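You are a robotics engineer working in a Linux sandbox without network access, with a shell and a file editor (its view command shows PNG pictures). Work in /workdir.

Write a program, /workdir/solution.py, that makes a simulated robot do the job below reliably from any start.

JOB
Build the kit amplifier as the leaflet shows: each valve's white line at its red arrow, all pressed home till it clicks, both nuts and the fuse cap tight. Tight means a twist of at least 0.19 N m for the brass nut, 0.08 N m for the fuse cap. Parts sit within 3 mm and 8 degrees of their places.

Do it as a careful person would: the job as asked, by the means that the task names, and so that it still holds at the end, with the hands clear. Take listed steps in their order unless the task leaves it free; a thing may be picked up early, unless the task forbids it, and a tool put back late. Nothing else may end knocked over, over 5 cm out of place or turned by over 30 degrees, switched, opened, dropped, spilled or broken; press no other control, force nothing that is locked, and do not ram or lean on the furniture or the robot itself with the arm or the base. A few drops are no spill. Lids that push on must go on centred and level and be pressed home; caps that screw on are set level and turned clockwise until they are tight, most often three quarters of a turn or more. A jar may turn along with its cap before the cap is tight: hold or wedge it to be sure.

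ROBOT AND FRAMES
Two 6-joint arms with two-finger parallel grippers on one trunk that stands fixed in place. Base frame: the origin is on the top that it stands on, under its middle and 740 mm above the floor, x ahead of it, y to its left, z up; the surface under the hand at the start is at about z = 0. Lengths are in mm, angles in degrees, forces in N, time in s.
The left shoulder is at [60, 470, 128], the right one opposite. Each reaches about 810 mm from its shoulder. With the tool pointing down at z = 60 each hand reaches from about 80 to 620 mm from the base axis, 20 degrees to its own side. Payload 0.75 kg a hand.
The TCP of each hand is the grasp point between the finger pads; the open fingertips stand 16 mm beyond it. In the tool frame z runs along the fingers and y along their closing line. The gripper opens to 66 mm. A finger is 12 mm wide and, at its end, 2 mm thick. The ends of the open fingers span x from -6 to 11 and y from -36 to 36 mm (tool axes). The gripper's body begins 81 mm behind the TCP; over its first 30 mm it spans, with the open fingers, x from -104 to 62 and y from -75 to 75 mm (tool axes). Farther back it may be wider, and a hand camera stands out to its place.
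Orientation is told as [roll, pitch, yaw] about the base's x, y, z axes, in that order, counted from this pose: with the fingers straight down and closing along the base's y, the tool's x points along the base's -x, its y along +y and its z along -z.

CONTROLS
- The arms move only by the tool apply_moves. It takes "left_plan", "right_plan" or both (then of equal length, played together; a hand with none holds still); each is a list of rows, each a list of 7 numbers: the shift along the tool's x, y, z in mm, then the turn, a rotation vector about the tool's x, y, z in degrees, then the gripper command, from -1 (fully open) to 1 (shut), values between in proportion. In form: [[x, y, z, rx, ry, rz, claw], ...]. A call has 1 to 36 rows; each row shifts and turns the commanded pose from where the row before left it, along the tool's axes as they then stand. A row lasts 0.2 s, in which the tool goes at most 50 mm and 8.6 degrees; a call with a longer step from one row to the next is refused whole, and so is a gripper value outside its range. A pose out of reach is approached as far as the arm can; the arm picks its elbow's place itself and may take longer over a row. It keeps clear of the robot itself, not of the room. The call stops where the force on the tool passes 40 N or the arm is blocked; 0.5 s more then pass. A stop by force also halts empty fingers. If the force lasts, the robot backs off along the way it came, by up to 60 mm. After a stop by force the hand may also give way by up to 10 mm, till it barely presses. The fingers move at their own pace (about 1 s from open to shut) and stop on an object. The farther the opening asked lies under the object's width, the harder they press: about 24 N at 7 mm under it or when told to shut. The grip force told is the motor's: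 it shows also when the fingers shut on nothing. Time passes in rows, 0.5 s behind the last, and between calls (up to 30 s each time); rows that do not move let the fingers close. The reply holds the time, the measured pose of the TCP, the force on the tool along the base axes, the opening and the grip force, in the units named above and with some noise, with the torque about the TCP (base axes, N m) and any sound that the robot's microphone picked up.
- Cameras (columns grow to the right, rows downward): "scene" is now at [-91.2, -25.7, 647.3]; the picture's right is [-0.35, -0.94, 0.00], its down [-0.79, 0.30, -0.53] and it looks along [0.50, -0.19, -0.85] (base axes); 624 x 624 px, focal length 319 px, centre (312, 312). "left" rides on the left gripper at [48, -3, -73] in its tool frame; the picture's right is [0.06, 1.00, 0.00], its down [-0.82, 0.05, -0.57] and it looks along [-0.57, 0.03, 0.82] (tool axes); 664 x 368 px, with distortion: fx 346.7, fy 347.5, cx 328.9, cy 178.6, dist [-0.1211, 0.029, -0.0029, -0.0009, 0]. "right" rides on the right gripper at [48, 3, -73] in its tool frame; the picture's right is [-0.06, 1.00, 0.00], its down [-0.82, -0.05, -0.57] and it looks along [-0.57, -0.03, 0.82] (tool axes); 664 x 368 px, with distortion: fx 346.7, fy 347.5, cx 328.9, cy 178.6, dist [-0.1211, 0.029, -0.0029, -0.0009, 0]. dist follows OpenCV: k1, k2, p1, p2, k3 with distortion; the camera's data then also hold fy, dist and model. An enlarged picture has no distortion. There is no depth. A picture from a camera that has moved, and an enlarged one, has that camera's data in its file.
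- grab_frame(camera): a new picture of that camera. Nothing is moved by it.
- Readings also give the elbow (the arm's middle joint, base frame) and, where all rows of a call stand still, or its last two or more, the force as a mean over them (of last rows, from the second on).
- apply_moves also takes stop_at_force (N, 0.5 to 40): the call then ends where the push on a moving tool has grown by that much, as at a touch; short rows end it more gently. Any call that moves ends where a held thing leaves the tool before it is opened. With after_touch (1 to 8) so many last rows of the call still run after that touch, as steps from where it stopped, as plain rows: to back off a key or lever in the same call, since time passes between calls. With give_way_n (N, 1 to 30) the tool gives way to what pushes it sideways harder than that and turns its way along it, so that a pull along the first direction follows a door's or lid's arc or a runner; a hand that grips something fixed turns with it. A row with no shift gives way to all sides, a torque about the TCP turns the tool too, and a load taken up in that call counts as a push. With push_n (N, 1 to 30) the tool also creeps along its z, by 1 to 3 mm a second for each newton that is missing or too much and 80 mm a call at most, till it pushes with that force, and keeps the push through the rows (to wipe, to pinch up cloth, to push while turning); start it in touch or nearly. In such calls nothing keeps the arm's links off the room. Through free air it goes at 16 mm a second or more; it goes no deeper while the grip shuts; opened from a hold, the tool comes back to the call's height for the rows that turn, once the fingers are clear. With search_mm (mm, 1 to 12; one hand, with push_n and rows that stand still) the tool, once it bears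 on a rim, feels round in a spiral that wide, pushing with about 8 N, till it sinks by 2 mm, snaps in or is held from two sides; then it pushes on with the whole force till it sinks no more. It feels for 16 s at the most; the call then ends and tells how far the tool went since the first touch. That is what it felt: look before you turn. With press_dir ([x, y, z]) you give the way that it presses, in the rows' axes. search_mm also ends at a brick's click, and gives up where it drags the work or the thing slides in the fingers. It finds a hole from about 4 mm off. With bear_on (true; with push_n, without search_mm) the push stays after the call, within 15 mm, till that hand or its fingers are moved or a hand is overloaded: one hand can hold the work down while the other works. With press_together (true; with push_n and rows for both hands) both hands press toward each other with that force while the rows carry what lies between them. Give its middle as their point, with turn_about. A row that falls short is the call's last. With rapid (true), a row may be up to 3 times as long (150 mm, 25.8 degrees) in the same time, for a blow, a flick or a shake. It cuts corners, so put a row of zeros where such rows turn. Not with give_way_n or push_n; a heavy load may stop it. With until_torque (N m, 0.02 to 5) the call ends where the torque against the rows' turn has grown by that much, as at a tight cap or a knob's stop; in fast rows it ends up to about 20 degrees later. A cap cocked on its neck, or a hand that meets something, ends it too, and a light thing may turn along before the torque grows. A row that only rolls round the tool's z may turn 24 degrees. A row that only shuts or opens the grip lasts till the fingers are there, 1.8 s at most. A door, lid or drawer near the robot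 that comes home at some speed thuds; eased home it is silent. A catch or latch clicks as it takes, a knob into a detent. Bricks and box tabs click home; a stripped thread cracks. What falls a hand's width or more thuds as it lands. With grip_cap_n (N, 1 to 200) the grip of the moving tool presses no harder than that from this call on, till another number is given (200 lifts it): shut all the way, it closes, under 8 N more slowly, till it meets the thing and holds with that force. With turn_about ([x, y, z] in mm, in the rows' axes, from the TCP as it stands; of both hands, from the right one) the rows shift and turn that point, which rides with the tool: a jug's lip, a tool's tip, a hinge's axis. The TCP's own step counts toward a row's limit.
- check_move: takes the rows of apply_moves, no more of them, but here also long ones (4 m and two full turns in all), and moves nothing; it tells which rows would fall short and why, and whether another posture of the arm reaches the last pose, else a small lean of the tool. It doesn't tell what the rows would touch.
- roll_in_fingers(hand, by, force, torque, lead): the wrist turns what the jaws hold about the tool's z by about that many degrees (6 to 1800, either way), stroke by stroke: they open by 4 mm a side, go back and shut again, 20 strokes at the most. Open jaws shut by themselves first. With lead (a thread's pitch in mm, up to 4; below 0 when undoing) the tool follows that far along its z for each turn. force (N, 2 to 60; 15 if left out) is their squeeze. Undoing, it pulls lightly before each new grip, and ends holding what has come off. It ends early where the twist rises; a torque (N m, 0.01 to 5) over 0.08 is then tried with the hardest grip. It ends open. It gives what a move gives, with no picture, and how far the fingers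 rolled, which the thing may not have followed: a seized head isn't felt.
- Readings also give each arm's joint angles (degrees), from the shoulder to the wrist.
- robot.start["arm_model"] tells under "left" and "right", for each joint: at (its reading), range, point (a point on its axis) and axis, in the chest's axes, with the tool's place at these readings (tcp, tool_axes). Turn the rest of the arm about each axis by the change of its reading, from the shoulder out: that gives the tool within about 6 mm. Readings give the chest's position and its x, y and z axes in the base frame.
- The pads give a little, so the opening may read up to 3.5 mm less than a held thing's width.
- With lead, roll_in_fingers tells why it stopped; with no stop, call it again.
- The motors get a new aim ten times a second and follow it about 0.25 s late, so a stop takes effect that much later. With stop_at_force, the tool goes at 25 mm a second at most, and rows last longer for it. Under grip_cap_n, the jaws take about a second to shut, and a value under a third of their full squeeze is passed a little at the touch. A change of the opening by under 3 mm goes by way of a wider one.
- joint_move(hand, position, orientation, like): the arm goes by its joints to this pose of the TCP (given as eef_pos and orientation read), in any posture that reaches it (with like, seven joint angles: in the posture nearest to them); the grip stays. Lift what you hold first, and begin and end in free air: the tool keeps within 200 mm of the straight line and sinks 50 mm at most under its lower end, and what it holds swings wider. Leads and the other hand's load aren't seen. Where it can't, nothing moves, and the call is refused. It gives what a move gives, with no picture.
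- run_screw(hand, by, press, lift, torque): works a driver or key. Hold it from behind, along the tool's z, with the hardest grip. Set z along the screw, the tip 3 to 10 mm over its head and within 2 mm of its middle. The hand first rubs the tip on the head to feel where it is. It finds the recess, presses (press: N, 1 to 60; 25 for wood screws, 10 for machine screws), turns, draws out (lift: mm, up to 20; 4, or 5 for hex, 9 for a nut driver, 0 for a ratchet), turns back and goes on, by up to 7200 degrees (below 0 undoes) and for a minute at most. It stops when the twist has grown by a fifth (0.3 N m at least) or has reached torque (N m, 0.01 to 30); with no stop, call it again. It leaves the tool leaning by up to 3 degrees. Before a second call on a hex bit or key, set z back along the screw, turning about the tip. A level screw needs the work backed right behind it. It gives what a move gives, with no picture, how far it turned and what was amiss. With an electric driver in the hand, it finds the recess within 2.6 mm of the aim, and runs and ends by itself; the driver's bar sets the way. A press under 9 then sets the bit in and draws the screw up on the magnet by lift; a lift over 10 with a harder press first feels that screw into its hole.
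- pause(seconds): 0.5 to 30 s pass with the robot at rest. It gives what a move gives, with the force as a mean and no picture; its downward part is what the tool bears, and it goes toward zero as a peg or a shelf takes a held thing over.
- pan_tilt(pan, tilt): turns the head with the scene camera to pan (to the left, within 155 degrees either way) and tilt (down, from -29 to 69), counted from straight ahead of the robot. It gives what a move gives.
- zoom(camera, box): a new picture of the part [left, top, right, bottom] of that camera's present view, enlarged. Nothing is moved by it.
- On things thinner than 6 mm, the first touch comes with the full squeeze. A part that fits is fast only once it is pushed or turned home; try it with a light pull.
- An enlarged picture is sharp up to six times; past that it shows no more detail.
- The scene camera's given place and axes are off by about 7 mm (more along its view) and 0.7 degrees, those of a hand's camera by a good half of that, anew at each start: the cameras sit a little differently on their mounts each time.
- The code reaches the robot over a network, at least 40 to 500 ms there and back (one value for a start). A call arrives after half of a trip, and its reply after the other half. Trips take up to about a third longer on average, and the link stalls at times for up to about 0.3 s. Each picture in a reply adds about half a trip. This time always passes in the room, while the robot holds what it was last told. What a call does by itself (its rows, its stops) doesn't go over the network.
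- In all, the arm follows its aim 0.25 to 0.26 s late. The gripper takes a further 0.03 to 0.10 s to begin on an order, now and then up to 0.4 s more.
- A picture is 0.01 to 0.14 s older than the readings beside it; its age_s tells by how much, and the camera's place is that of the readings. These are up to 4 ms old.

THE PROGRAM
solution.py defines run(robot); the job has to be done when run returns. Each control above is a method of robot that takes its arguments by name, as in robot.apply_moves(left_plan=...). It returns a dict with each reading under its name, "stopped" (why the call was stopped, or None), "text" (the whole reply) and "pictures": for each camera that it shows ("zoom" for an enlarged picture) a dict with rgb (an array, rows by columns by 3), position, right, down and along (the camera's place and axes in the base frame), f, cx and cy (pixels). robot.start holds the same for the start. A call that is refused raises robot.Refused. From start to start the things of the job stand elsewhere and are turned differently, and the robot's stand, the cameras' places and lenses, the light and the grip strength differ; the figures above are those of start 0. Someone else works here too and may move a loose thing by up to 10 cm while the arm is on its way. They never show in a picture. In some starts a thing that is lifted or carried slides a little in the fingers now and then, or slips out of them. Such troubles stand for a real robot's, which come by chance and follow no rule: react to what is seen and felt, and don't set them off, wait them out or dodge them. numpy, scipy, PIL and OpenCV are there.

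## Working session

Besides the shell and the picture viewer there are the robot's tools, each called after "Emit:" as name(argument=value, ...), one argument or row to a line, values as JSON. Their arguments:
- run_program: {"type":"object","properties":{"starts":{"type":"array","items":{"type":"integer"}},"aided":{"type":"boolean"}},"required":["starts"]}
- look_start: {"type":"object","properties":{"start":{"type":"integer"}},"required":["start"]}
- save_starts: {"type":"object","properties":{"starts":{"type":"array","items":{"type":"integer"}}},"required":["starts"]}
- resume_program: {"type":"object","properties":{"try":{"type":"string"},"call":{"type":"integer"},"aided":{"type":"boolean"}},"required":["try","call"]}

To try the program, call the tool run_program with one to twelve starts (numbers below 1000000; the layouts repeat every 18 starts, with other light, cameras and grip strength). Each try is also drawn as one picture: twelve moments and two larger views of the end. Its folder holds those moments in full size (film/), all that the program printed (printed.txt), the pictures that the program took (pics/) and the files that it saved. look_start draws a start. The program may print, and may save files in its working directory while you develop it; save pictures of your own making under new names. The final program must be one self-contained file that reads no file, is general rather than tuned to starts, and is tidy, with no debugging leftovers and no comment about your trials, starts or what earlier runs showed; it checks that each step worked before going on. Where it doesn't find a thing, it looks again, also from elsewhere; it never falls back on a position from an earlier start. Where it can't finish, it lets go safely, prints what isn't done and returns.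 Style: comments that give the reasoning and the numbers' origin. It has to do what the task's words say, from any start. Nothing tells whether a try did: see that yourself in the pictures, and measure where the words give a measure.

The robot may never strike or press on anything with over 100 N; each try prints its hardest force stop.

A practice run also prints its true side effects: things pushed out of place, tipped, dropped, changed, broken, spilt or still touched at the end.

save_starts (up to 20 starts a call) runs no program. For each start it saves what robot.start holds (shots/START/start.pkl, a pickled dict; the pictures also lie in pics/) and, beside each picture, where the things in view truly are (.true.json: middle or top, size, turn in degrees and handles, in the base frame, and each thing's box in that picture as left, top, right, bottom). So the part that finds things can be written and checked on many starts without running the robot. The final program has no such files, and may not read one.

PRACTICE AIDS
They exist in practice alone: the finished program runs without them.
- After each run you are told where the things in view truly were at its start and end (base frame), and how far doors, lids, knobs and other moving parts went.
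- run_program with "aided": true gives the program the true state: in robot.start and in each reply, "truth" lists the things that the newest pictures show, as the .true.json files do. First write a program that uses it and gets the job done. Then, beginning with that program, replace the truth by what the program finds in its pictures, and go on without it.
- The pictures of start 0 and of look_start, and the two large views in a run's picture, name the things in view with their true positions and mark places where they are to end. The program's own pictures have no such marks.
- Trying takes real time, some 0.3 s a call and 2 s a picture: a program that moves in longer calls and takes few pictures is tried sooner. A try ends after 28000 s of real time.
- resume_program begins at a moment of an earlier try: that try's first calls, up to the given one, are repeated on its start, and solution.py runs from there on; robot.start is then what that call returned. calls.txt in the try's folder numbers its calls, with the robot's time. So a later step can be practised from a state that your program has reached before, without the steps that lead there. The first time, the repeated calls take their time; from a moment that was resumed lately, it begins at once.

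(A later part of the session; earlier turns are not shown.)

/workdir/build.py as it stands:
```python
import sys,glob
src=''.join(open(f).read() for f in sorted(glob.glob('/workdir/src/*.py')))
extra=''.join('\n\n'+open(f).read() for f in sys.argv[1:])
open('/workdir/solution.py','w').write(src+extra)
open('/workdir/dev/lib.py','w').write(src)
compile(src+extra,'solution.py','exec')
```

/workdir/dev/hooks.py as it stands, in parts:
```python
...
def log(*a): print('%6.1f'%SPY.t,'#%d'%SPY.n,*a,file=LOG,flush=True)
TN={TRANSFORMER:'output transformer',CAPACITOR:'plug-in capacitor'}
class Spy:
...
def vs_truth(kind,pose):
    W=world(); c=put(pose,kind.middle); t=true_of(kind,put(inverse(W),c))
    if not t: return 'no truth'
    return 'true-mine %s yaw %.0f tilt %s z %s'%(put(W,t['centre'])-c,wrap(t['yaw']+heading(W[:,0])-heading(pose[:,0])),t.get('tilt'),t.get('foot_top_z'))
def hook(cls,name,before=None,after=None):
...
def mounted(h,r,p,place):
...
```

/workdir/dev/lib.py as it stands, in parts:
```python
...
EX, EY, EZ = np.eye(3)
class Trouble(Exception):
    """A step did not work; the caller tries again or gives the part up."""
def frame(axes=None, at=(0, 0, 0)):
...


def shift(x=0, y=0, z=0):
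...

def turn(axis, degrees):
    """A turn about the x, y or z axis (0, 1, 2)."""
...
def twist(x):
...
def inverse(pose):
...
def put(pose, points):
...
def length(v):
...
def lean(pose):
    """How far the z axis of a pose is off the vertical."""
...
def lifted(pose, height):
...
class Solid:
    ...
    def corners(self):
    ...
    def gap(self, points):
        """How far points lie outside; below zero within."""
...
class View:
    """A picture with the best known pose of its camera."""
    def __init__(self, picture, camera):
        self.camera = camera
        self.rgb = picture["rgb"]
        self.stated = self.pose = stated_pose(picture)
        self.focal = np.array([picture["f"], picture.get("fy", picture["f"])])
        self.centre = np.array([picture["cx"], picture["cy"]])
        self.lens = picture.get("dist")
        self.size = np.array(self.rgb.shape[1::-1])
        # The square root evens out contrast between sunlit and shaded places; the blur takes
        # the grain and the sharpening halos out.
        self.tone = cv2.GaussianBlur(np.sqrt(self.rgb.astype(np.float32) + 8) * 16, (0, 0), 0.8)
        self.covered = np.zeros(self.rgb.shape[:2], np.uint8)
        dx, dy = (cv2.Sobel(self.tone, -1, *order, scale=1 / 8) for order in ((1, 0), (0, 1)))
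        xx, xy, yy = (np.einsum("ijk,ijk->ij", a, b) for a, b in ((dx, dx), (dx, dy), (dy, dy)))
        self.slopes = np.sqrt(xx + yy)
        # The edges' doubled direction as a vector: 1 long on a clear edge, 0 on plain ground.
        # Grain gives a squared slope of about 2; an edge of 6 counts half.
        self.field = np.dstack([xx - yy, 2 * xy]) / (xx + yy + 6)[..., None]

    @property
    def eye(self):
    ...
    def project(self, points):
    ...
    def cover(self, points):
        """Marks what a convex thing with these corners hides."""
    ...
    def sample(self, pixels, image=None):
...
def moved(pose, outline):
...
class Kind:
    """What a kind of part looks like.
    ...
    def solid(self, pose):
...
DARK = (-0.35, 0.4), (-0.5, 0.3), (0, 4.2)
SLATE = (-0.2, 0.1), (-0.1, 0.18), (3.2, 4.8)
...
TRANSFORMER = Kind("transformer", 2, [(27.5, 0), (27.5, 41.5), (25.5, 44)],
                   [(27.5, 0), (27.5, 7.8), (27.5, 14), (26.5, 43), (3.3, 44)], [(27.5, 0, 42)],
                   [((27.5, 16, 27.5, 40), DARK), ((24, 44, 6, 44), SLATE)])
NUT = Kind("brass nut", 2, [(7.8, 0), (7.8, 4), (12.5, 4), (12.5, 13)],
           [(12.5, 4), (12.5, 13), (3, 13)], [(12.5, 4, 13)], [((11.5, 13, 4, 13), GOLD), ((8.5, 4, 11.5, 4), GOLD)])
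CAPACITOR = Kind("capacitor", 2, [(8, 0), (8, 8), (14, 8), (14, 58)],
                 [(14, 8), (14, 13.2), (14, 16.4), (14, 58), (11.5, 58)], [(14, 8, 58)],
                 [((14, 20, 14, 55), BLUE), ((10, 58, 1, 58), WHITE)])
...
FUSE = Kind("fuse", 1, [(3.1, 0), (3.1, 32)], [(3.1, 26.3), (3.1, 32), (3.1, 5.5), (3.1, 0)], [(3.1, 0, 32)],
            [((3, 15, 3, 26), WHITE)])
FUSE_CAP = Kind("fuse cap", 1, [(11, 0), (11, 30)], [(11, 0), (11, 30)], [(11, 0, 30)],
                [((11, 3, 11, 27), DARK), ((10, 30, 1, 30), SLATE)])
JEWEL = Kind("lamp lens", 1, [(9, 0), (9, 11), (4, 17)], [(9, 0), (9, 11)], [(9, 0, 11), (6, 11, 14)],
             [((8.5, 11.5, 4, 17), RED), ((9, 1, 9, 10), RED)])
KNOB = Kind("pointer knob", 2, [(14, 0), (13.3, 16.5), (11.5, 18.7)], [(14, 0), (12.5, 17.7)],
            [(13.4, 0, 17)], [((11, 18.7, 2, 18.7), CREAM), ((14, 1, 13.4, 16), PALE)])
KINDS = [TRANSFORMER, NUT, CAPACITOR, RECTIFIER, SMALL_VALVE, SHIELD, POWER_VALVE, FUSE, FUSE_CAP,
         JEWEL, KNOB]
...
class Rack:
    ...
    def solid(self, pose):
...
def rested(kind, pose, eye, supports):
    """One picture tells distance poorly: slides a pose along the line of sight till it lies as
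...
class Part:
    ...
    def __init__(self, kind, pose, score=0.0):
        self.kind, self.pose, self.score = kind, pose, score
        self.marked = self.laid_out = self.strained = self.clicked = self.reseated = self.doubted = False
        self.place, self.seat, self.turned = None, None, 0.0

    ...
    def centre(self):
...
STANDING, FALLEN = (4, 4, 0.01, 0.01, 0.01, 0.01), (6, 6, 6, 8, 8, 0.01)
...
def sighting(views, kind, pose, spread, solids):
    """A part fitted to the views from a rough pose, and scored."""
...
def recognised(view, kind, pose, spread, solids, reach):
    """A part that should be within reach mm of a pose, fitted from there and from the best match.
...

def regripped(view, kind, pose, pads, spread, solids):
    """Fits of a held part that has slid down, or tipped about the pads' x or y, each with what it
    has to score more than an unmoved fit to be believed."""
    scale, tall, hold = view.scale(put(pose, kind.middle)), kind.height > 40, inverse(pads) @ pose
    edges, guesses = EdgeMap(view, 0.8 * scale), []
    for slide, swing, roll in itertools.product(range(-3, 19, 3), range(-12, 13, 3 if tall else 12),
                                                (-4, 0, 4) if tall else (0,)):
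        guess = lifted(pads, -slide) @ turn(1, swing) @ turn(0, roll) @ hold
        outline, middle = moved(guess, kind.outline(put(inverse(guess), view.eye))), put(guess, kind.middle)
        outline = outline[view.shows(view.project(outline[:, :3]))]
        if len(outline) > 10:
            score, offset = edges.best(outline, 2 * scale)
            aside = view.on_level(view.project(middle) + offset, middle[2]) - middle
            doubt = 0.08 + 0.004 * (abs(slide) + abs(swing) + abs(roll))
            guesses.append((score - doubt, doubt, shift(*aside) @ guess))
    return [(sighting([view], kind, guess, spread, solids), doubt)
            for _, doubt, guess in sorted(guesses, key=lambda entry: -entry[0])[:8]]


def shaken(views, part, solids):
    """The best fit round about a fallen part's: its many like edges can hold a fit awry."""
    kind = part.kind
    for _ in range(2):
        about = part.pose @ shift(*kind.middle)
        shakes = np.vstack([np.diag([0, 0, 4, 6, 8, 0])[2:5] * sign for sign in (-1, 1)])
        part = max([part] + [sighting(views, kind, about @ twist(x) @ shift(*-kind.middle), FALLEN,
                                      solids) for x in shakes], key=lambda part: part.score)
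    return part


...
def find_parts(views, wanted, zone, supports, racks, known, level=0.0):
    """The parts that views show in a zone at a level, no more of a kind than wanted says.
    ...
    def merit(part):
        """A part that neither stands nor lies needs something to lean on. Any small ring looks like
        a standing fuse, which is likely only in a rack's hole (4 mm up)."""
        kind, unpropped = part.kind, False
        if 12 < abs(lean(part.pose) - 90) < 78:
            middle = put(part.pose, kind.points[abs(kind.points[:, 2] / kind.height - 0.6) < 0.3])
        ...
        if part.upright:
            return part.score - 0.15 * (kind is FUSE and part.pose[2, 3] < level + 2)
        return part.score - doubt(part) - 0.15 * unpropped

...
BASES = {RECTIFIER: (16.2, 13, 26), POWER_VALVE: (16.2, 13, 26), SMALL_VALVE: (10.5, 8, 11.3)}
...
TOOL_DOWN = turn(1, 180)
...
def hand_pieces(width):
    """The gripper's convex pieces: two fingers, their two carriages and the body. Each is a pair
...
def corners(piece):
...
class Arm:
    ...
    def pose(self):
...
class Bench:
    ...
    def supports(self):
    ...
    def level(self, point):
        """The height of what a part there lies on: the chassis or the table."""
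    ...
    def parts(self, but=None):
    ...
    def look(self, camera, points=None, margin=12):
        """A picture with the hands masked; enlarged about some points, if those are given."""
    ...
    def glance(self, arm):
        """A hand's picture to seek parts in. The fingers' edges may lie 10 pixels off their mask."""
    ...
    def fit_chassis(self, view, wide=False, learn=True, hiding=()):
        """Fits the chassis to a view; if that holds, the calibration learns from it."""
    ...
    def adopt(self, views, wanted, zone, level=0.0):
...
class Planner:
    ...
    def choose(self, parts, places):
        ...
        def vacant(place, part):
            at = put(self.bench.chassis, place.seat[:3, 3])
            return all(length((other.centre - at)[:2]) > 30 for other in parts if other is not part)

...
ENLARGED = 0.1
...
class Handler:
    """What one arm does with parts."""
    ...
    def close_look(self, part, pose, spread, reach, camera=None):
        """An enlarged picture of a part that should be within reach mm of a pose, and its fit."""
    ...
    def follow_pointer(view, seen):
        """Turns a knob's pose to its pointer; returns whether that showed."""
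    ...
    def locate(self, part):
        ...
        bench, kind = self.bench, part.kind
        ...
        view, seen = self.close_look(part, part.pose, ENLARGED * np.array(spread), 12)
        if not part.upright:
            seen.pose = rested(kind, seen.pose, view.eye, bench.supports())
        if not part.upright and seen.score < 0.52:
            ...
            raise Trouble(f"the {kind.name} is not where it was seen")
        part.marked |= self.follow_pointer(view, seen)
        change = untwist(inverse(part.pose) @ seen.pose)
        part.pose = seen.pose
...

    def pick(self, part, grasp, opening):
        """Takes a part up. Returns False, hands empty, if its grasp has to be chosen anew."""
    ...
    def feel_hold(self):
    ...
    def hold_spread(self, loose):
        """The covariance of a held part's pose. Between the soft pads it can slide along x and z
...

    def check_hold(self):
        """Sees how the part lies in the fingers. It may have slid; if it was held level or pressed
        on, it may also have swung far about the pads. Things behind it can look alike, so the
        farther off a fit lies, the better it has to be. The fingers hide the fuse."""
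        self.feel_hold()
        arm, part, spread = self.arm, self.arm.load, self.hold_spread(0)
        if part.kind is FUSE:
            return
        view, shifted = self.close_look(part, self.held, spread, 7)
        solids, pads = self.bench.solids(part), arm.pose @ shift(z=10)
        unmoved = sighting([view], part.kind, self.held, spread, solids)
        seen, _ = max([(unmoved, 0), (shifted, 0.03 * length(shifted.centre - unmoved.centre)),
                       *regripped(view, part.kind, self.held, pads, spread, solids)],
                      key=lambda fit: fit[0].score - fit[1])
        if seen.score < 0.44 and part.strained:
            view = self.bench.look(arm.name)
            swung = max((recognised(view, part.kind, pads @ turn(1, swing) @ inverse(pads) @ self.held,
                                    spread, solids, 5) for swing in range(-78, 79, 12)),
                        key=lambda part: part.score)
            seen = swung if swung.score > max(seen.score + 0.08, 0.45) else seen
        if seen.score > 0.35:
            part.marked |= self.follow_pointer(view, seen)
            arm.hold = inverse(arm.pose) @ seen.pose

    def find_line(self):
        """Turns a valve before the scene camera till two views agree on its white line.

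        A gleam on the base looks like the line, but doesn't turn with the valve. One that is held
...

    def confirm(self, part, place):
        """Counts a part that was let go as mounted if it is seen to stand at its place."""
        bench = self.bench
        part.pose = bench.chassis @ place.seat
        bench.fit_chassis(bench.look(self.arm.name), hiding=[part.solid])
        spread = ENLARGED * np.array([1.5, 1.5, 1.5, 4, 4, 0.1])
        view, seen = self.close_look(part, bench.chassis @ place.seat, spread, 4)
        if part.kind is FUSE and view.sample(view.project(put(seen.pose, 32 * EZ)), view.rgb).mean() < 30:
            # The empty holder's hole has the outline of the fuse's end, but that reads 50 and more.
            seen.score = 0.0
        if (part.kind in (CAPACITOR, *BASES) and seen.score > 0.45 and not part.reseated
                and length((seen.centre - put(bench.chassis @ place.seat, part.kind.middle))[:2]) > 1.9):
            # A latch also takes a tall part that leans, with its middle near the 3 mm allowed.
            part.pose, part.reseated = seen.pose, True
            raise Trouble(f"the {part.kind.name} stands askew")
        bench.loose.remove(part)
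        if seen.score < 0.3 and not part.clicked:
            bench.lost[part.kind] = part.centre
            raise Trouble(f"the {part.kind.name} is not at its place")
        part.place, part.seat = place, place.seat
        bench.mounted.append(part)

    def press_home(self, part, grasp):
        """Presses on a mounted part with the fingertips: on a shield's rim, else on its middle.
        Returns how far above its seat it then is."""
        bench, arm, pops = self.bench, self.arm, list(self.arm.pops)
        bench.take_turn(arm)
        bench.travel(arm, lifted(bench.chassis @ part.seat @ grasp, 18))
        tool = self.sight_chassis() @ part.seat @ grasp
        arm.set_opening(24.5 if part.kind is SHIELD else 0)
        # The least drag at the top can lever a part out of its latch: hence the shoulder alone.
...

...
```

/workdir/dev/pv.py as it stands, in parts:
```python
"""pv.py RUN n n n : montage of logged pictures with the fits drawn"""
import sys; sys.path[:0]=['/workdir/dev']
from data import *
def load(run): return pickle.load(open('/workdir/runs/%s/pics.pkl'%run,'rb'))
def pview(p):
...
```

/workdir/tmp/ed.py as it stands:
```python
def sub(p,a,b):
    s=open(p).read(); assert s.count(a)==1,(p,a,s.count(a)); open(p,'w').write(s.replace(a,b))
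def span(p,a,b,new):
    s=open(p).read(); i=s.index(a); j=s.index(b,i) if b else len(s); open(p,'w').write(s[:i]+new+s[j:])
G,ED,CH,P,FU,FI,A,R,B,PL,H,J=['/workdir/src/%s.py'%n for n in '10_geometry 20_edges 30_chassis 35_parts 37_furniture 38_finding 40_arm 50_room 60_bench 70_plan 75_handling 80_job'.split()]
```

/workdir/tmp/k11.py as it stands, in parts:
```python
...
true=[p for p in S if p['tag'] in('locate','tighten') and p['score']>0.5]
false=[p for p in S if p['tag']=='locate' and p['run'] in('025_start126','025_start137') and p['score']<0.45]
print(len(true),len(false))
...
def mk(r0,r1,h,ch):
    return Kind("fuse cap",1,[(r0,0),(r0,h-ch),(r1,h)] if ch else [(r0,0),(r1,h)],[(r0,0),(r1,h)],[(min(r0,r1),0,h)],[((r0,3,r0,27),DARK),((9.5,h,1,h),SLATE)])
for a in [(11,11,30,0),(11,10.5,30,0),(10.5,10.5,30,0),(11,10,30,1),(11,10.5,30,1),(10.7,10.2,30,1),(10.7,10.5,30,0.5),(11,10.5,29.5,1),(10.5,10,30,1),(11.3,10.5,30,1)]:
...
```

View /workdir/tmp/v.png

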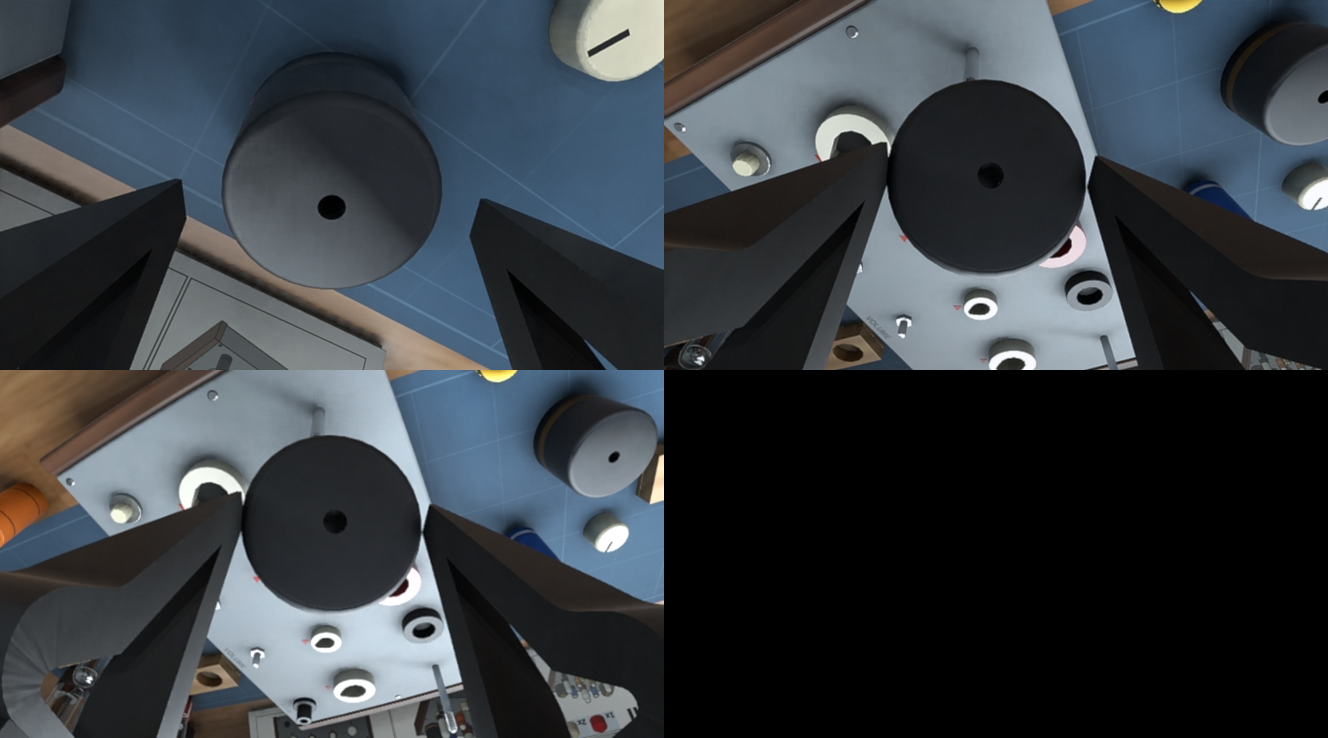

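```bash
cd /workdir/tmp && cp -r ../src src_c13 && cat > e1.py <<'E'
from ed import *
sub(P,'''FUSE_CAP = Kind("fuse cap", 1, [(11, 0), (11, 30)], [(11, 0), (11, 30)], [(11, 0, 30)],
                [((11, 3, 11, 27), DARK), ((10, 30, 1, 30), SLATE)])''',
'''FUSE_CAP = Kind("fuse cap", 1, [(10.8, 0), (10.5, 30)], [(10.8, 0), (10.5, 30)], [(10.5, 0, 30)],
                [((10.8, 3, 10.5, 27), DARK), ((9.5, 30, 1, 30), SLATE)])''')
sub(FI,'''        """A part that neither stands nor lies needs something to lean on. Any small ring looks like
        a standing fuse, which is likely only in a rack's hole (4 mm up)."""''',
'''        """A part that neither stands nor lies needs something to lean on. Any small ring looks like
        a standing fuse, which is likely only in a rack's hole (4 mm up), and any black knob looks
        much like the fuse cap."""''')
sub(FI,'''            return part.score - 0.15 * (kind is FUSE and part.pose[2, 3] < level + 2)
''','''            return part.score - 0.15 * (kind is FUSE and part.pose[2, 3] < level + 2) - 0.09 * (kind is FUSE_CAP)
''')
sub(FI,'''        self.marked = self.laid_out = self.strained = self.clicked = self.reseated = self.doubted = False
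        self.place, self.seat, self.turned = None, None, 0.0''','''        self.marked = self.laid_out = self.strained = self.clicked = self.doubted = False
        self.place, self.seat, self.turned, self.reseats = None, None, 0.0, 0''')
sub(FI,'''def regripped(view, kind, pose, pads, spread, solids):
    """Fits of a held part that has slid down, or tipped about the pads' x or y, each with what it
    has to score more than an unmoved fit to be believed."""''','''def regripped(view, kind, pose, pads, slides, spread, solids):
    """Fits of a held part that has slid down, or tipped about the pads' x or y, each with what it
    has to score more than an unmoved fit to be believed."""''')
sub(FI,'''itertools.product(range(-3, 19, 3), range(-12, 13, 3 if tall else 12),''','''itertools.product(slides, range(-12, 13, 3 if tall else 12),''')
span(H,"        if not part.upright:\n            seen.pose = rested","        part.marked |= self.follow_pointer(view, seen)\n        change",
'''        if lean(part.pose) > 40:
            seen.pose = rested(kind, seen.pose, view.eye, bench.supports())
        if not part.upright and seen.score < 0.52:
            # From afar a fallen part may have been taken for lying otherwise.
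            whole, zone = bench.glance(self.arm), np.repeat(part.centre[:2], 2) + (-50, 50, -50, 50)
            score = sighting([whole], kind, seen.pose, FALLEN, bench.solids(part)).score
            for other in find_parts([whole], {kind: 1}, zone, bench.supports(), bench.racks,
                                    bench.parts(part), bench.level(part.centre)):
                seen = other if other.score > score + 0.05 or seen.score < 0.36 else seen
        if seen.score < (0.5 if kind in (FUSE_CAP, KNOB, NUT, JEWEL) and part.upright else 0.36):
            self.seek_nearby(part, glimpsed=seen.score > 0.2)
            raise Trouble(f"the {kind.name} is not where it was seen")
''')
sub(H,'''    def pick(self, part, grasp, opening):''','''    def seek_nearby(self, part, glimpsed):
        """Looks round for a part that may have been moved. What has shown a little like it at the
        old place gets one more look, from another side, and is then known as something else."""
        bench = self.bench
        bench.loose.remove(part)
        bench.lookalikes += [part] * part.doubted
        zone = np.repeat(part.centre[:2], 2) + (-120, 120, -120, 120)
        found = bench.adopt([bench.glance(self.arm)], {part.kind: 1}, zone)
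        if not found and not part.doubted:
            (bench.loose if glimpsed else bench.lookalikes).append(part)
        for other in [part, *found]:
            other.doubted = length(other.centre - part.centre) < 20

    def pick(self, part, grasp, opening):''')
span(H,"    def check_hold(self):","    def find_line(self):",'''    def check_hold(self):
        """Sees how the part lies in the fingers. It may have slid down, or have been pushed up.
        Held level, pressed on or caught by its edge, it may also have swung far about the pads.
        Things behind it can look alike, most of all through glass, so the farther off a fit lies,
        the better it has to be. The fingers hide the fuse."""
        self.feel_hold()
        arm, part, spread = self.arm, self.arm.load, self.hold_spread(0)
        if part.kind is FUSE:
            return
        view, shifted = self.close_look(part, self.held, spread, 7)
        solids, pads = self.bench.solids(part), arm.pose @ shift(z=10)
        unmoved = sighting([view], part.kind, self.held, spread, solids)
        slides = range(-15 if part.strained else -3, 19, 3)
        seen, _ = max([(unmoved, 0), (shifted, 0.03 * length(shifted.centre - unmoved.centre)),
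                       *regripped(view, part.kind, self.held, pads, slides, spread, solids)],
                      key=lambda fit: fit[0].score - fit[1])
        if seen.score < 0.44 and (part.strained or part.kind not in BASES):
            view, hold = self.bench.look(arm.name), inverse(pads) @ self.held
            swung = max((recognised(view, part.kind, pads @ turn(1, swing) @ shift(z=slide) @ hold, spread, solids, 5)
                         for swing in range(-78, 79, 12) for slide in (0, 10, 20)[:1 if part.kind in BASES else 3]),
                        key=lambda part: part.score)
            seen = swung if swung.score > max(seen.score + 0.08, 0.45) else seen
        if seen.score > 0.35:
            part.marked |= self.follow_pointer(view, seen)
            arm.hold = inverse(arm.pose) @ seen.pose

''')
span(H,"    def confirm(self, part, place):","    def press_home(",'''    def confirm(self, part, place):
        """Counts a part that was let go as mounted if it is seen to stand at its place."""
        bench, kind = self.bench, part.kind
        part.pose = bench.chassis @ place.seat
        bench.fit_chassis(bench.look(self.arm.name), hiding=[part.solid])
        part.pose = seat = bench.chassis @ place.seat
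        spread = ENLARGED * np.array([1.5, 1.5, 1.5, 4, 4, 0.1])
        view, seen = self.close_look(part, seat, spread, 4)
        if kind is FUSE and view.sample(view.project(put(seen.pose, 32 * EZ)), view.rgb).mean() < 30:
            # The empty holder's hole has the outline of the fuse's end, but that reads 50 and more.
            seen.score = 0.0
        off = put(inverse(seat), seen.centre) * (1, 1, 0)
        if kind in (CAPACITOR, *BASES) and seen.score > 0.45 and length(off) > 1.9 + 0.5 * part.reseats:
            # A latch also takes a tall part that leans, with its middle near the 3 mm allowed.
            part.pose = seat @ twist(np.r_[0, 0, 0, np.degrees(np.cross(EZ, off) / kind.middle[2])])
            part.reseats += 1
            raise Trouble(f"the {kind.name} stands askew")
        if seen.score < 0.4 and not part.clicked and kind not in (FUSE, *BASES):
            other = perched(view, kind, seat, bench.solids(part))
            if other.score > 0.55 and lean(other.pose) > 8:
                part.pose = other.pose
                raise Trouble(f"the {kind.name} leans on a rim")
        bench.loose.remove(part)
        if seen.score < 0.3 and not part.clicked:
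            bench.lost[kind] = part.centre
            raise Trouble(f"the {kind.name} is not at its place")
        part.place, part.seat = place, place.seat
        bench.mounted.append(part)

''')
sub(FI,'''def shaken(views, part, solids):''','''def perched(view, kind, seat, solids):
    """The best fit of a part that has caught on a rim a little above its seat, and leans there."""
    guesses = [lifted(seat, height) @ turn(2, way) @ turn(1, tilt)
               for height in (0, 6) for way in range(0, 360, 45) for tilt in (12, 24)]
    return max((recognised(view, kind, guess, (0.3, 0.3, 0.15, 0.8, 0.8, 0.01), solids, 5) for guess in guesses),
               key=lambda part: part.score)


def shaken(views, part, solids):''')
sub(PL,'''            at = put(self.bench.chassis, place.seat[:3, 3])
            return all(length((other.centre - at)[:2]) > 30 for other in parts if other is not part)''',
'''            needed = put(self.bench.chassis @ place.seat, self.kind.points)
            return all(other.solid.gap(needed).min() > 3 for other in parts if other is not part)''')
E
python3 e1.py && cd .. && python3 build.py dev/hooks.py && cat > tmp/h2.py <<'E'
import sys,json,time; sys.path[:0]=['/workdir/dev']
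from pv import *
from PIL import Image
d=json.load(open('/workdir/runs/025_start143/pics/069_left.json')); d['rgb']=np.array(Image.open('/workdir/runs/025_start143/pics/069_left.png').convert('RGB'))
v=View(d,'left')
mount=frame(np.array([[0.06,1,0],[-0.82,0.05,-0.57],[-0.57,0.03,0.82]]).T,(48,-3,-73)); u,_,w=np.linalg.svd(mount[:3,:3]); mount[:3,:3]=u@w
tool=v.pose@inverse(mount)
for h in hand_pieces(55)[:4]: v.cover(put(tool,corners(h)))
hold=inverse(shift(z=28)@TOOL_DOWN@shift(0,0,-6)); held=tool@hold; pads=tool@shift(z=10)
class A: pass
h=Handler(None,A()); h.arm.hold=hold; spread=h.hold_spread(0); kind=TRANSFORMER; hold=inverse(pads)@held
T=time.time()
R=[(recognised(v,kind,pads@turn(1,s)@shift(z=z)@hold,spread,[],5),s,z) for s in range(-78,79,12) for z in (0,10,20)]
print(time.time()-T)
for p,s,z in sorted(R,key=lambda r:-r[0].score)[:6]: print('%.2f'%p.score,s,z,p.centre-put(held,kind.middle),lean(p.pose))
# cap
P=load('025_start126')
p=[p for p in P if p['n']==905][-1]; v=pview(p); T=time.time(); o=perched(v,FUSE_CAP,p['guess'],[]); print(time.time()-T,o.score,lean(o.pose),o.pose[:3,3]-p['guess'][:3,3],o.centre-put(p['guess'],FUSE_CAP.middle),[ (t['centre'],t.get('tilt'),t.get('foot_top_z')) for t in p['truth'] if t['name']=='fuse cap'], o.centre)
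E
python3 tmp/h2.py
```

```text
2.626410484313965
0.58 -42 20 [ 14.9  -4.  -14.6] 41.664653604920915
0.54 -18 20 [  8.4  -1.8 -18.9] 17.49627638577412
0.46 -30 20 [  9.5  -2.5 -17.2] 29.566147852668124
0.41 -54 10 [ 2.8 -0.8 -5.6] 52.9970491934392
0.40 -54 0 [-3.4  2.1  0.5] 52.88324096861373
0.38 -54 20 [ 13.6  -7.2 -10.9] 53.54690267427545
1.6671297550201416 0.7782498598098755 23.653210228569144 [-0.6  7.3  0.1] [ 3.7  3.1 -1.2] [([339.0, -242.0, 78.0], 18, [60.0, 97.0])] [ 338.1 -237.9   76.7]
```

```bash
cd /workdir && cat > tmp/h3.py <<'E'
import sys,glob,time; sys.path[:0]=['/workdir/dev']
from pv import *
np.set_printoptions(precision=1,suppress=True,linewidth=200)
TN={TRANSFORMER:'output transformer',CAPACITOR:'plug-in capacitor'}
n=0; low={}
for f in sorted(glob.glob('/workdir/runs/%s_*/pics.pkl'%sys.argv[1]))[int(sys.argv[2])::2]:
    run=f.split('/')[-2]; W=np.eye(4)
    for p in load(run):
        c=[t for t in p['truth'] if 'chassis' in t['name']]
        if c: W=p['chassis']@inverse(shift(*c[0]['centre'][:2])@turn(2,c[0]['yaw']))
        if p['tag']!='check_hold' or 'seen' not in p: continue
        kind=KINDS[p['kind']]
        if kind is FUSE: continue
        v=pview(p); held=p['guess']; tool=p['tool'][p['cam']][0]; pads=tool@shift(z=10); spread=p['spread']
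        solids=[KINDS[k].solid(q) for k,q,m in p['parts'] if m]
        shifted=recognised(v,kind,held,spread,solids,7); un=sighting([v],kind,held,spread,solids)
        base=[(un,0),(shifted,0.03*length(shifted.centre-un.centre))]
        res=[max(base+regripped(v,kind,held,pads,sl,spread,solids),key=lambda f:f[0].score-f[1])[0] for sl in (range(-3,19,3),range(-15,19,3))]
        T=[put(W,t['centre']) for t in p['truth'] if t['name']==TN.get(kind,kind.name)]
        t=min(T,key=lambda t:length(t-un.centre),default=None); n+=1
        low.setdefault(kind.name,[]).append(res[0].score)
        if t is None: continue
        e=[length(r.centre-t) for r in res]
        if length(res[0].centre-res[1].centre)>2 or kind is FUSE_CAP and length(res[0].centre-un.centre)>2 or (res[0].score<0.44 and kind not in BASES): print(run[4:],p['n'],kind.name,'un %.2f %.1f'%(un.score,length(un.centre-t)),'old %.2f %.1f new %.2f %.1f'%(res[0].score,e[0],res[1].score,e[1]),flush=True)
print(n,{k:np.percentile(v,[0,10,50]).round(2).tolist() for k,v in low.items()})
E
(timeout 550 python3 tmp/h3.py 025 0 > tmp/o0.txt 2>&1 &) ; timeout 550 python3 tmp/h3.py 025 1 > tmp/o1.txt 2>&1; sleep 20; cat tmp/o0.txt tmp/o1.txt
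```

```text
130 {'transformer': [0.7, 0.71, 0.77], 'brass nut': [0.54, 0.59, 0.67], 'capacitor': [0.67, 0.71, 0.73], 'rectifier valve': [0.57, 0.59, 0.66], 'small valve': [0.42, 0.51, 0.58], 'valve shield': [0.62, 0.66, 0.72], 'power valve': [0.51, 0.54, 0.62], 'fuse cap': [0.57, 0.57, 0.59], 'lamp lens': [0.49, 0.51, 0.57], 'pointer knob': [0.54, 0.54, 0.6]}
start139 541 capacitor un 0.40 2.8 old 0.40 2.8 new 0.40 2.8
120 {'transformer': [0.57, 0.68, 0.77], 'brass nut': [0.59, 0.6, 0.64], 'capacitor': [0.4, 0.68, 0.73], 'rectifier valve': [0.54, 0.57, 0.64], 'small valve': [0.56, 0.59, 0.61], 'valve shield': [0.64, 0.67, 0.7], 'power valve': [0.48, 0.51, 0.63], 'fuse cap': [0.57, 0.58, 0.63], 'lamp lens': [0.61, 0.61, 0.64], 'pointer knob': [0.51, 0.53, 0.64]}
```

```bash
cd /workdir && cat tmp/p1.py; cat dev/data.py; cat src/50_room.py | sed -n 1,45p
```

```text
import sys; sys.path[:0]=['dev','tmp']
from data import *
np.set_printoptions(precision=0)
F=pickle.load(open('tmp/furn.pkl','rb'))
class R: start=pickle.load(open('shots/0/start.pkl','rb'))
Arm.permits=lambda a,*p: True
def mkbench(n):
    S,v,ov=views_of(n); b=Bench(R); b.calibration.free_chassis(S['chassis']); b.mosaic=v; b.overview=ov; b.racks=list(zip(RACKS,F[n]['R'])); b.leaflets=F[n]['L']
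    b.loose=[Part(KINDS[k_],p,s) for k_,p,s in pickle.load(open('tmp/parts%d.pkl'%n,'rb'))]
    if n==29: [p for p in b.loose if p.kind is FUSE_CAP][0].pose=shift(135,-575)
    b.wall=min([table_end(ov)+4]+[p.centre[1]-75 for p in b.loose]); b.adopt=lambda *a: None; L=list(b.loose); b.map_parts(); b.loose=L
    for a in b.arms: a.q=a.solve(b.home(a)); a.width=66
    return b
def goto(b,a,T):
    pts=[BODY_POINTS,finger_points(a.width)]+([put(a.hold,a.load.kind.points)] if a.load else [])
    try: a.q=route(a,T,b.obstacles(a.load),np.vstack(pts),b.wall)[-1]
    except Trouble as e: a.q=a.solve(T) if a.solve(T) is not None else a.q; return '!'+str(e)
    return ''
tl=lambda T: round(angle(T[:3,2],-EZ))
if __name__=='__main__':
  rng=np.random.default_rng(0)
  for n in map(int,sys.argv[1:]):
    b=mkbench(n); t0=time.time(); out=[]; relays=0
    for kind,places in [(s.kind,s.places) for s in steps()]:
        while places:
            pl=Planner(b,kind); parts=[p for p in b.loose if p.kind is kind]
            part,place,way=pl.choose(parts,places); places.remove(place); txt=''; tot=way[0]
            for hop in range(5):
                if np.isinf(way[0]): txt+=' STUCK'; break
                _,a,G,op,_=way; T=part.pose@G
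                for o in b.arms:
                    if o is not a and length(o.pose[:3,3]-b.home(o)[:3,3])>60: txt+=goto(b,o,b.home(o))
                a.width=op; txt+=goto(b,a,backed(T,standoff(kind,G)))+' %s^%d/%d'%(a.name[0],tl(T),(op-girth(kind,G))/2)
                if kind in KEYED and not part.marked: y=turn(2,rng.uniform(0,360)); part.pose=part.pose@y; G=inverse(y)@G; part.marked=True
                a.load,a.hold,a.width=part,inverse(G),girth(kind,G); a.q=a.reach(lifted(T,25)); pl=Planner(b,kind); way=pl.best(part,place,[a])
                if np.isinf(way[0]): txt+=' STUCK2'; a.load=None; break
                spot=way[4]
                if spot is None:
                    c=pl.at_place(a,place,(SPINS@G)[None],part)[0][0]; k=0 if kind in KEYED else c.argmin(); T=b.chassis@place.seat@SPINS[k]@G
                    txt+=goto(b,a,lifted(T,place.rims[0]+10))+' in %d c%.1f'%(tl(T),c[k]); a.load=None; a.q=a.reach(backed(T,standoff(kind,G))); break
                T=spot@G; txt+=goto(b,a,lifted(T,15))+' v%d@%d,%d'%(tl(T),*spot[:2,3]); part.pose=spot; part.laid_out=not part.upright; a.load=None; a.q=a.reach(backed(T,standoff(kind,G))); relays+=1
                way=Planner(b,kind).best(part,place,b.arms)
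            b.loose.remove(part); part.seat=place.seat; b.mounted.append(part)
            if tot>7 or '!' in txt or 'STUCK' in txt or hop>1: out.append('%s %.0f:%s'%(kind.name,tot,txt))
    print(n,'%.0fs'%(time.time()-t0),'relays',relays,' | '.join(out),flush=True)
import os; os.environ['OPENBLAS_NUM_THREADS']='1'
import pickle, sys, glob, time, numpy as np
sys.path[:0]=['/workdir/dev','/workdir']
from lib import *
from mont import mont
np.set_printoptions(precision=1,suppress=True,linewidth=200)
def survey(n):
    f='/workdir/tmp/sv%d.pkl'%n
    if not os.path.exists(f):
        P=pickle.load(open(glob.glob('/workdir/runs/01[034]_start%d/pics.pkl'%n)[0],'rb'))
        T=[p for p in P if p['tag']=='tile']; pic=dict(T[0]['p']); pic['rgb']=np.vstack([np.hstack([t['p']['rgb'] for t in T[4*j:4*j+4]]) for j in range(2)])
        truth={}
        for p in P:
            for t in p['truth']: truth[t['name'],tuple(np.round(np.array(t['centre'])/1000,6))]=t
        U=[]
        for t in truth.values():
            if not any(u['name']==t['name'] and length(np.subtract(u['centre'],t['centre']))<5 for u in U): U.append(t)
        pickle.dump(dict(pic=pic,pose=T[0]['pose'],chassis=T[0]['chassis'],tool=T[0]['tool'],q=T[0]['q'],truth=U,other=[p for p in P if p['tag'] in('lying','lyingzoom','pan','overview')],cal=[p for p in P if p['tag'] is None]),open(f,'wb'))
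    return pickle.load(open(f,'rb'))
def mkview(pic,cam,pose):
    v=View(pic,cam); v.pose=pose; return v
def true_chassis(S):
    c=[t for t in S['truth'] if 'chassis' in t['name']][0]; return shift(*c['centre'][:2])@turn(2,c['yaw'])
KN={'output transformer':TRANSFORMER,'plug-in capacitor':CAPACITOR,**{k.name:k for k in KINDS}}
def draw(v,outline,img=None,col=(0,255,0),k=1,off=(0,0)):
    img=v.rgb.copy() if img is None else img
    px,_=in_picture(v,outline)
    for p in px[v.shows(px,0)]:
        q=((p+.5-off)*k-.5).round().astype(int)
        if 0<=q[0]<img.shape[1] and 0<=q[1]<img.shape[0]: cv2.circle(img,tuple(map(int,q)),1 if k>1 else 0,col,-1)
    return img
def crop(v,outline,size=330,pad=1.25,gain=1.0,dots=True):
    px,_=in_picture(v,outline); c=(px.min(0)+px.max(0))/2; h=(px.max(0)-px.min(0)).max()/2*pad+3; k=size/(2*h); off=c-h
    img=cv2.warpAffine(v.rgb,np.array([[k,0,(.5-off[0])*k-.5],[0,k,(.5-off[1])*k-.5]]),(size,size),flags=cv2.INTER_CUBIC)
    img=(255*(img/255.)**(1/gain)).astype(np.uint8)
    return draw(v,outline,img,k=k,off=off) if dots else img
def cover_fingers(v,p):
    pose,w=p['tool'][v.camera]
    for h in hand_pieces(w)[:2]: v.cover(put(pose,corners(h)))
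def robot_solids():
    S=[Solid(np.eye(4),35,52)]
    for y in(-470,470): S+=[Solid(shift(60,y),12,99),Solid(shift(60,y),100,72),Solid(shift(-70,y),65,0,(65,60))]
    return S
def chassis_solid(C): return Solid(C,52,0,(162,97))
def views_of(n):
    S=survey(n)
    if "fixed" not in S:
        v=mkview(S["pic"],"scene",S["pose"]); f=Fit([v],lambda v,p: chassis_outline(put(inverse(p),v.eye)),S["chassis"],(3,3,6,.3,.3,1),(4,3,2,2)); S["pose"]=S["chassis"]@inverse(f.pose)@S["pose"]; S["fixed"]=1; pickle.dump(S,open("/workdir/tmp/sv%d.pkl"%n,"wb"))
    S=survey(n); v=mkview(S['pic'],'scene',S['pose']); o=[p for p in S['other'] if p['tag']=='overview'][0]; ov=mkview(o['p'],'scene',S['pose'])
    for w in(v,ov):
        for pose,wd in S['tool'].values():
            for h in hand_pieces(wd): w.cover(put(pose,corners(h)))
    return S,v,ov


# ---------------------------------------------------------------------------------------------
# Keeping clear of things
# ---------------------------------------------------------------------------------------------

AMPLE = 20.0


def clearances(solids, poses, points):
    """For each pose, how near its points come to the table or a solid (AMPLE at the most)."""
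    poses = np.asarray(poses)
    placed = points @ poses[:, :3, :3].transpose(0, 2, 1) + poses[:, None, :3, 3]
    least = np.minimum(placed[..., 2].min(1), AMPLE)
    owner, placed = np.repeat(np.arange(len(poses)), len(points)), placed.reshape(-1, 3)
    low, high = placed.min(0) - AMPLE, placed.max(0) + AMPLE
    for solid in solids:
        if (solid.low < high).all() and (solid.high > low).all():
            near = np.flatnonzero(placed[:, 2] < solid.high[2] + AMPLE)
            for axis in range(2):
                along = placed[near, axis]
                near = near[(along > solid.low[axis] - AMPLE) & (along < solid.high[axis] + AMPLE)]
            np.minimum.at(least, owner[near], solid.gap(placed[near]))
    return least


def route(arm, goal, solids, points, wall):
    """Joint angles to pass on the way to a tool pose: up, across and down, as low as is clear.

    It keeps 12 mm from the solids, though near its ends it need be no clearer than they are.
    Long ways pass over the tallest loose part (108 mm), in case one has been moved unseen.
    """
    def overhead(pose, level):
        """Raises the lowest point to a level. The hand leans about that point: toward the
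        shoulder when it is too far off, away from it when the arm would fold too tightly."""
        lowest = min(put(pose, points), key=lambda point: point[2])
        stops, rise = [], level - lowest[2]
        axis = unit(np.cross(EZ, arm.shoulder - lowest))
        for step in np.diff(np.r_[0:rise:25, max(rise, 0)]):
            pose, lowest = lifted(pose, step), lowest + step * EZ
            for _ in range(20):
                q = arm.solve(pose)
                if q is not None and q[2] > 30 and arm.elbow_y(q) > wall + 7:
                    stops.append(q)
                    break
```

```bash
cd /workdir/tmp && cat > e2.py <<'E'
from ed import *
sub(ED,'''        dx, dy = (cv2.Sobel(self.tone, -1, *order, scale=1 / 8) for order in ((1, 0), (0, 1)))
        xx, xy, yy = (np.einsum("ijk,ijk->ij", a, b) for a, b in ((dx, dx), (dx, dy), (dy, dy)))
''','''        xx, xy, yy = np.zeros((3, *self.covered.shape), np.float32)
        for channel in np.moveaxis(self.tone, 2, 0):
            dx, dy = (cv2.Sobel(channel, -1, *order, scale=1 / 8) for order in ((1, 0), (0, 1)))
            xx += dx * dx
            xy += dx * dy
            yy += dy * dy
''')
sub(ED,'''        self.field = np.dstack([xx - yy, 2 * xy]) / (xx + yy + 6)[..., None]
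''','''        self.field = np.dstack([xx - yy, 2 * xy])
        self.field /= (xx + yy + 6)[..., None]
''')
sub(H,"if seen.score < 0.44 and (part.strained or part.kind not in BASES):","if seen.score < 0.45 and (part.strained or part.kind not in BASES):")
E
python3 e2.py; cd ..; python3 build.py dev/hooks.py; python3 tmp/m1.py | head -4; tail -qn1 runs/025_start1*/printed.txt; python3 tmp/lint.py
```

```text
import 83 83
data [26, 26]
view [100, 183]
bench [131, 209]
real 3969 cpu 353 sim 1813 calls 1061 began 05:31 rss 535
real 3658 cpu 173 sim 1763 calls 980 began 05:31 rss 381
real 4153 cpu 165 sim 1946 calls 1183 began 05:30 rss 380
real 3960 cpu 179 sim 1889 calls 1128 began 05:30 rss 492
real 3602 cpu 326 sim 1639 calls 962 began 05:31 rss 517
real 4289 cpu 231 sim 2159 calls 1215 began 05:31 rss 510
real 3836 cpu 136 sim 1790 calls 1127 began 05:30 rss 487
real 4234 cpu 231 sim 2080 calls 1208 began 05:31 rss 516
real 4013 cpu 207 sim 1992 calls 1118 began 05:31 rss 491
transformer: the transformer does not go home
unused local outline __init__
unused local across chassis_outline
unused local spacing rectangle
unused local eye outline
unused local eye painted
unused local eye outline
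unused local eye painted
unused local supports rested
unused local sight rested
unused local view in_the_way
unused local middle in_the_way
unused local spread regripped
unused local solids regripped
unused local seat perched
unused local views shaken
unused local solids shaken
unused local about shaken
unused local aside stands_out
unused local body stands_out
unused local standing find_parts
unused local fallen find_parts
unused local pose pointer_turn
unused local x0 genexpr
unused local x1 genexpr
unused local y0 genexpr
unused local y1 genexpr
unused local z genexpr
unused local down nudge_down
unused local but parts
unused local y survey
unused local have missing
unused local free stroke
unused local place best
unused local direct best
unused local places choose
unused local vacant choose
unused local goal wring
unused local near stroke
unused local foot steps
unused local rims steps
unused globals ['EY', 'run']
long lines []
```

```bash
cd /workdir && sed -i 's/^\(EX, EY, EZ = np.eye(3)\)/EX, _, EZ = np.eye(3)/' src/10_geometry.py && grep -n "EY" src/*.py; python3 build.py dev/hooks.py
```

```text
src/70_plan.py:15:KEYED = (*BASES, KNOB)
src/70_plan.py:232:            if self.kind not in KEYED:
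src/70_plan.py:263:            if not (self.kind in KEYED and part.marked):
src/75_handling.py:338:        k = 0 if kind in KEYED else costs.argmin()
src/80_job.py:103:            seated = part.clicked or height < 3 and (part.kind not in KEYED or part.kind is not step.kind)
src/80_job.py:130:            direct = not arm.load or part.marked or kind not in KEYED
```

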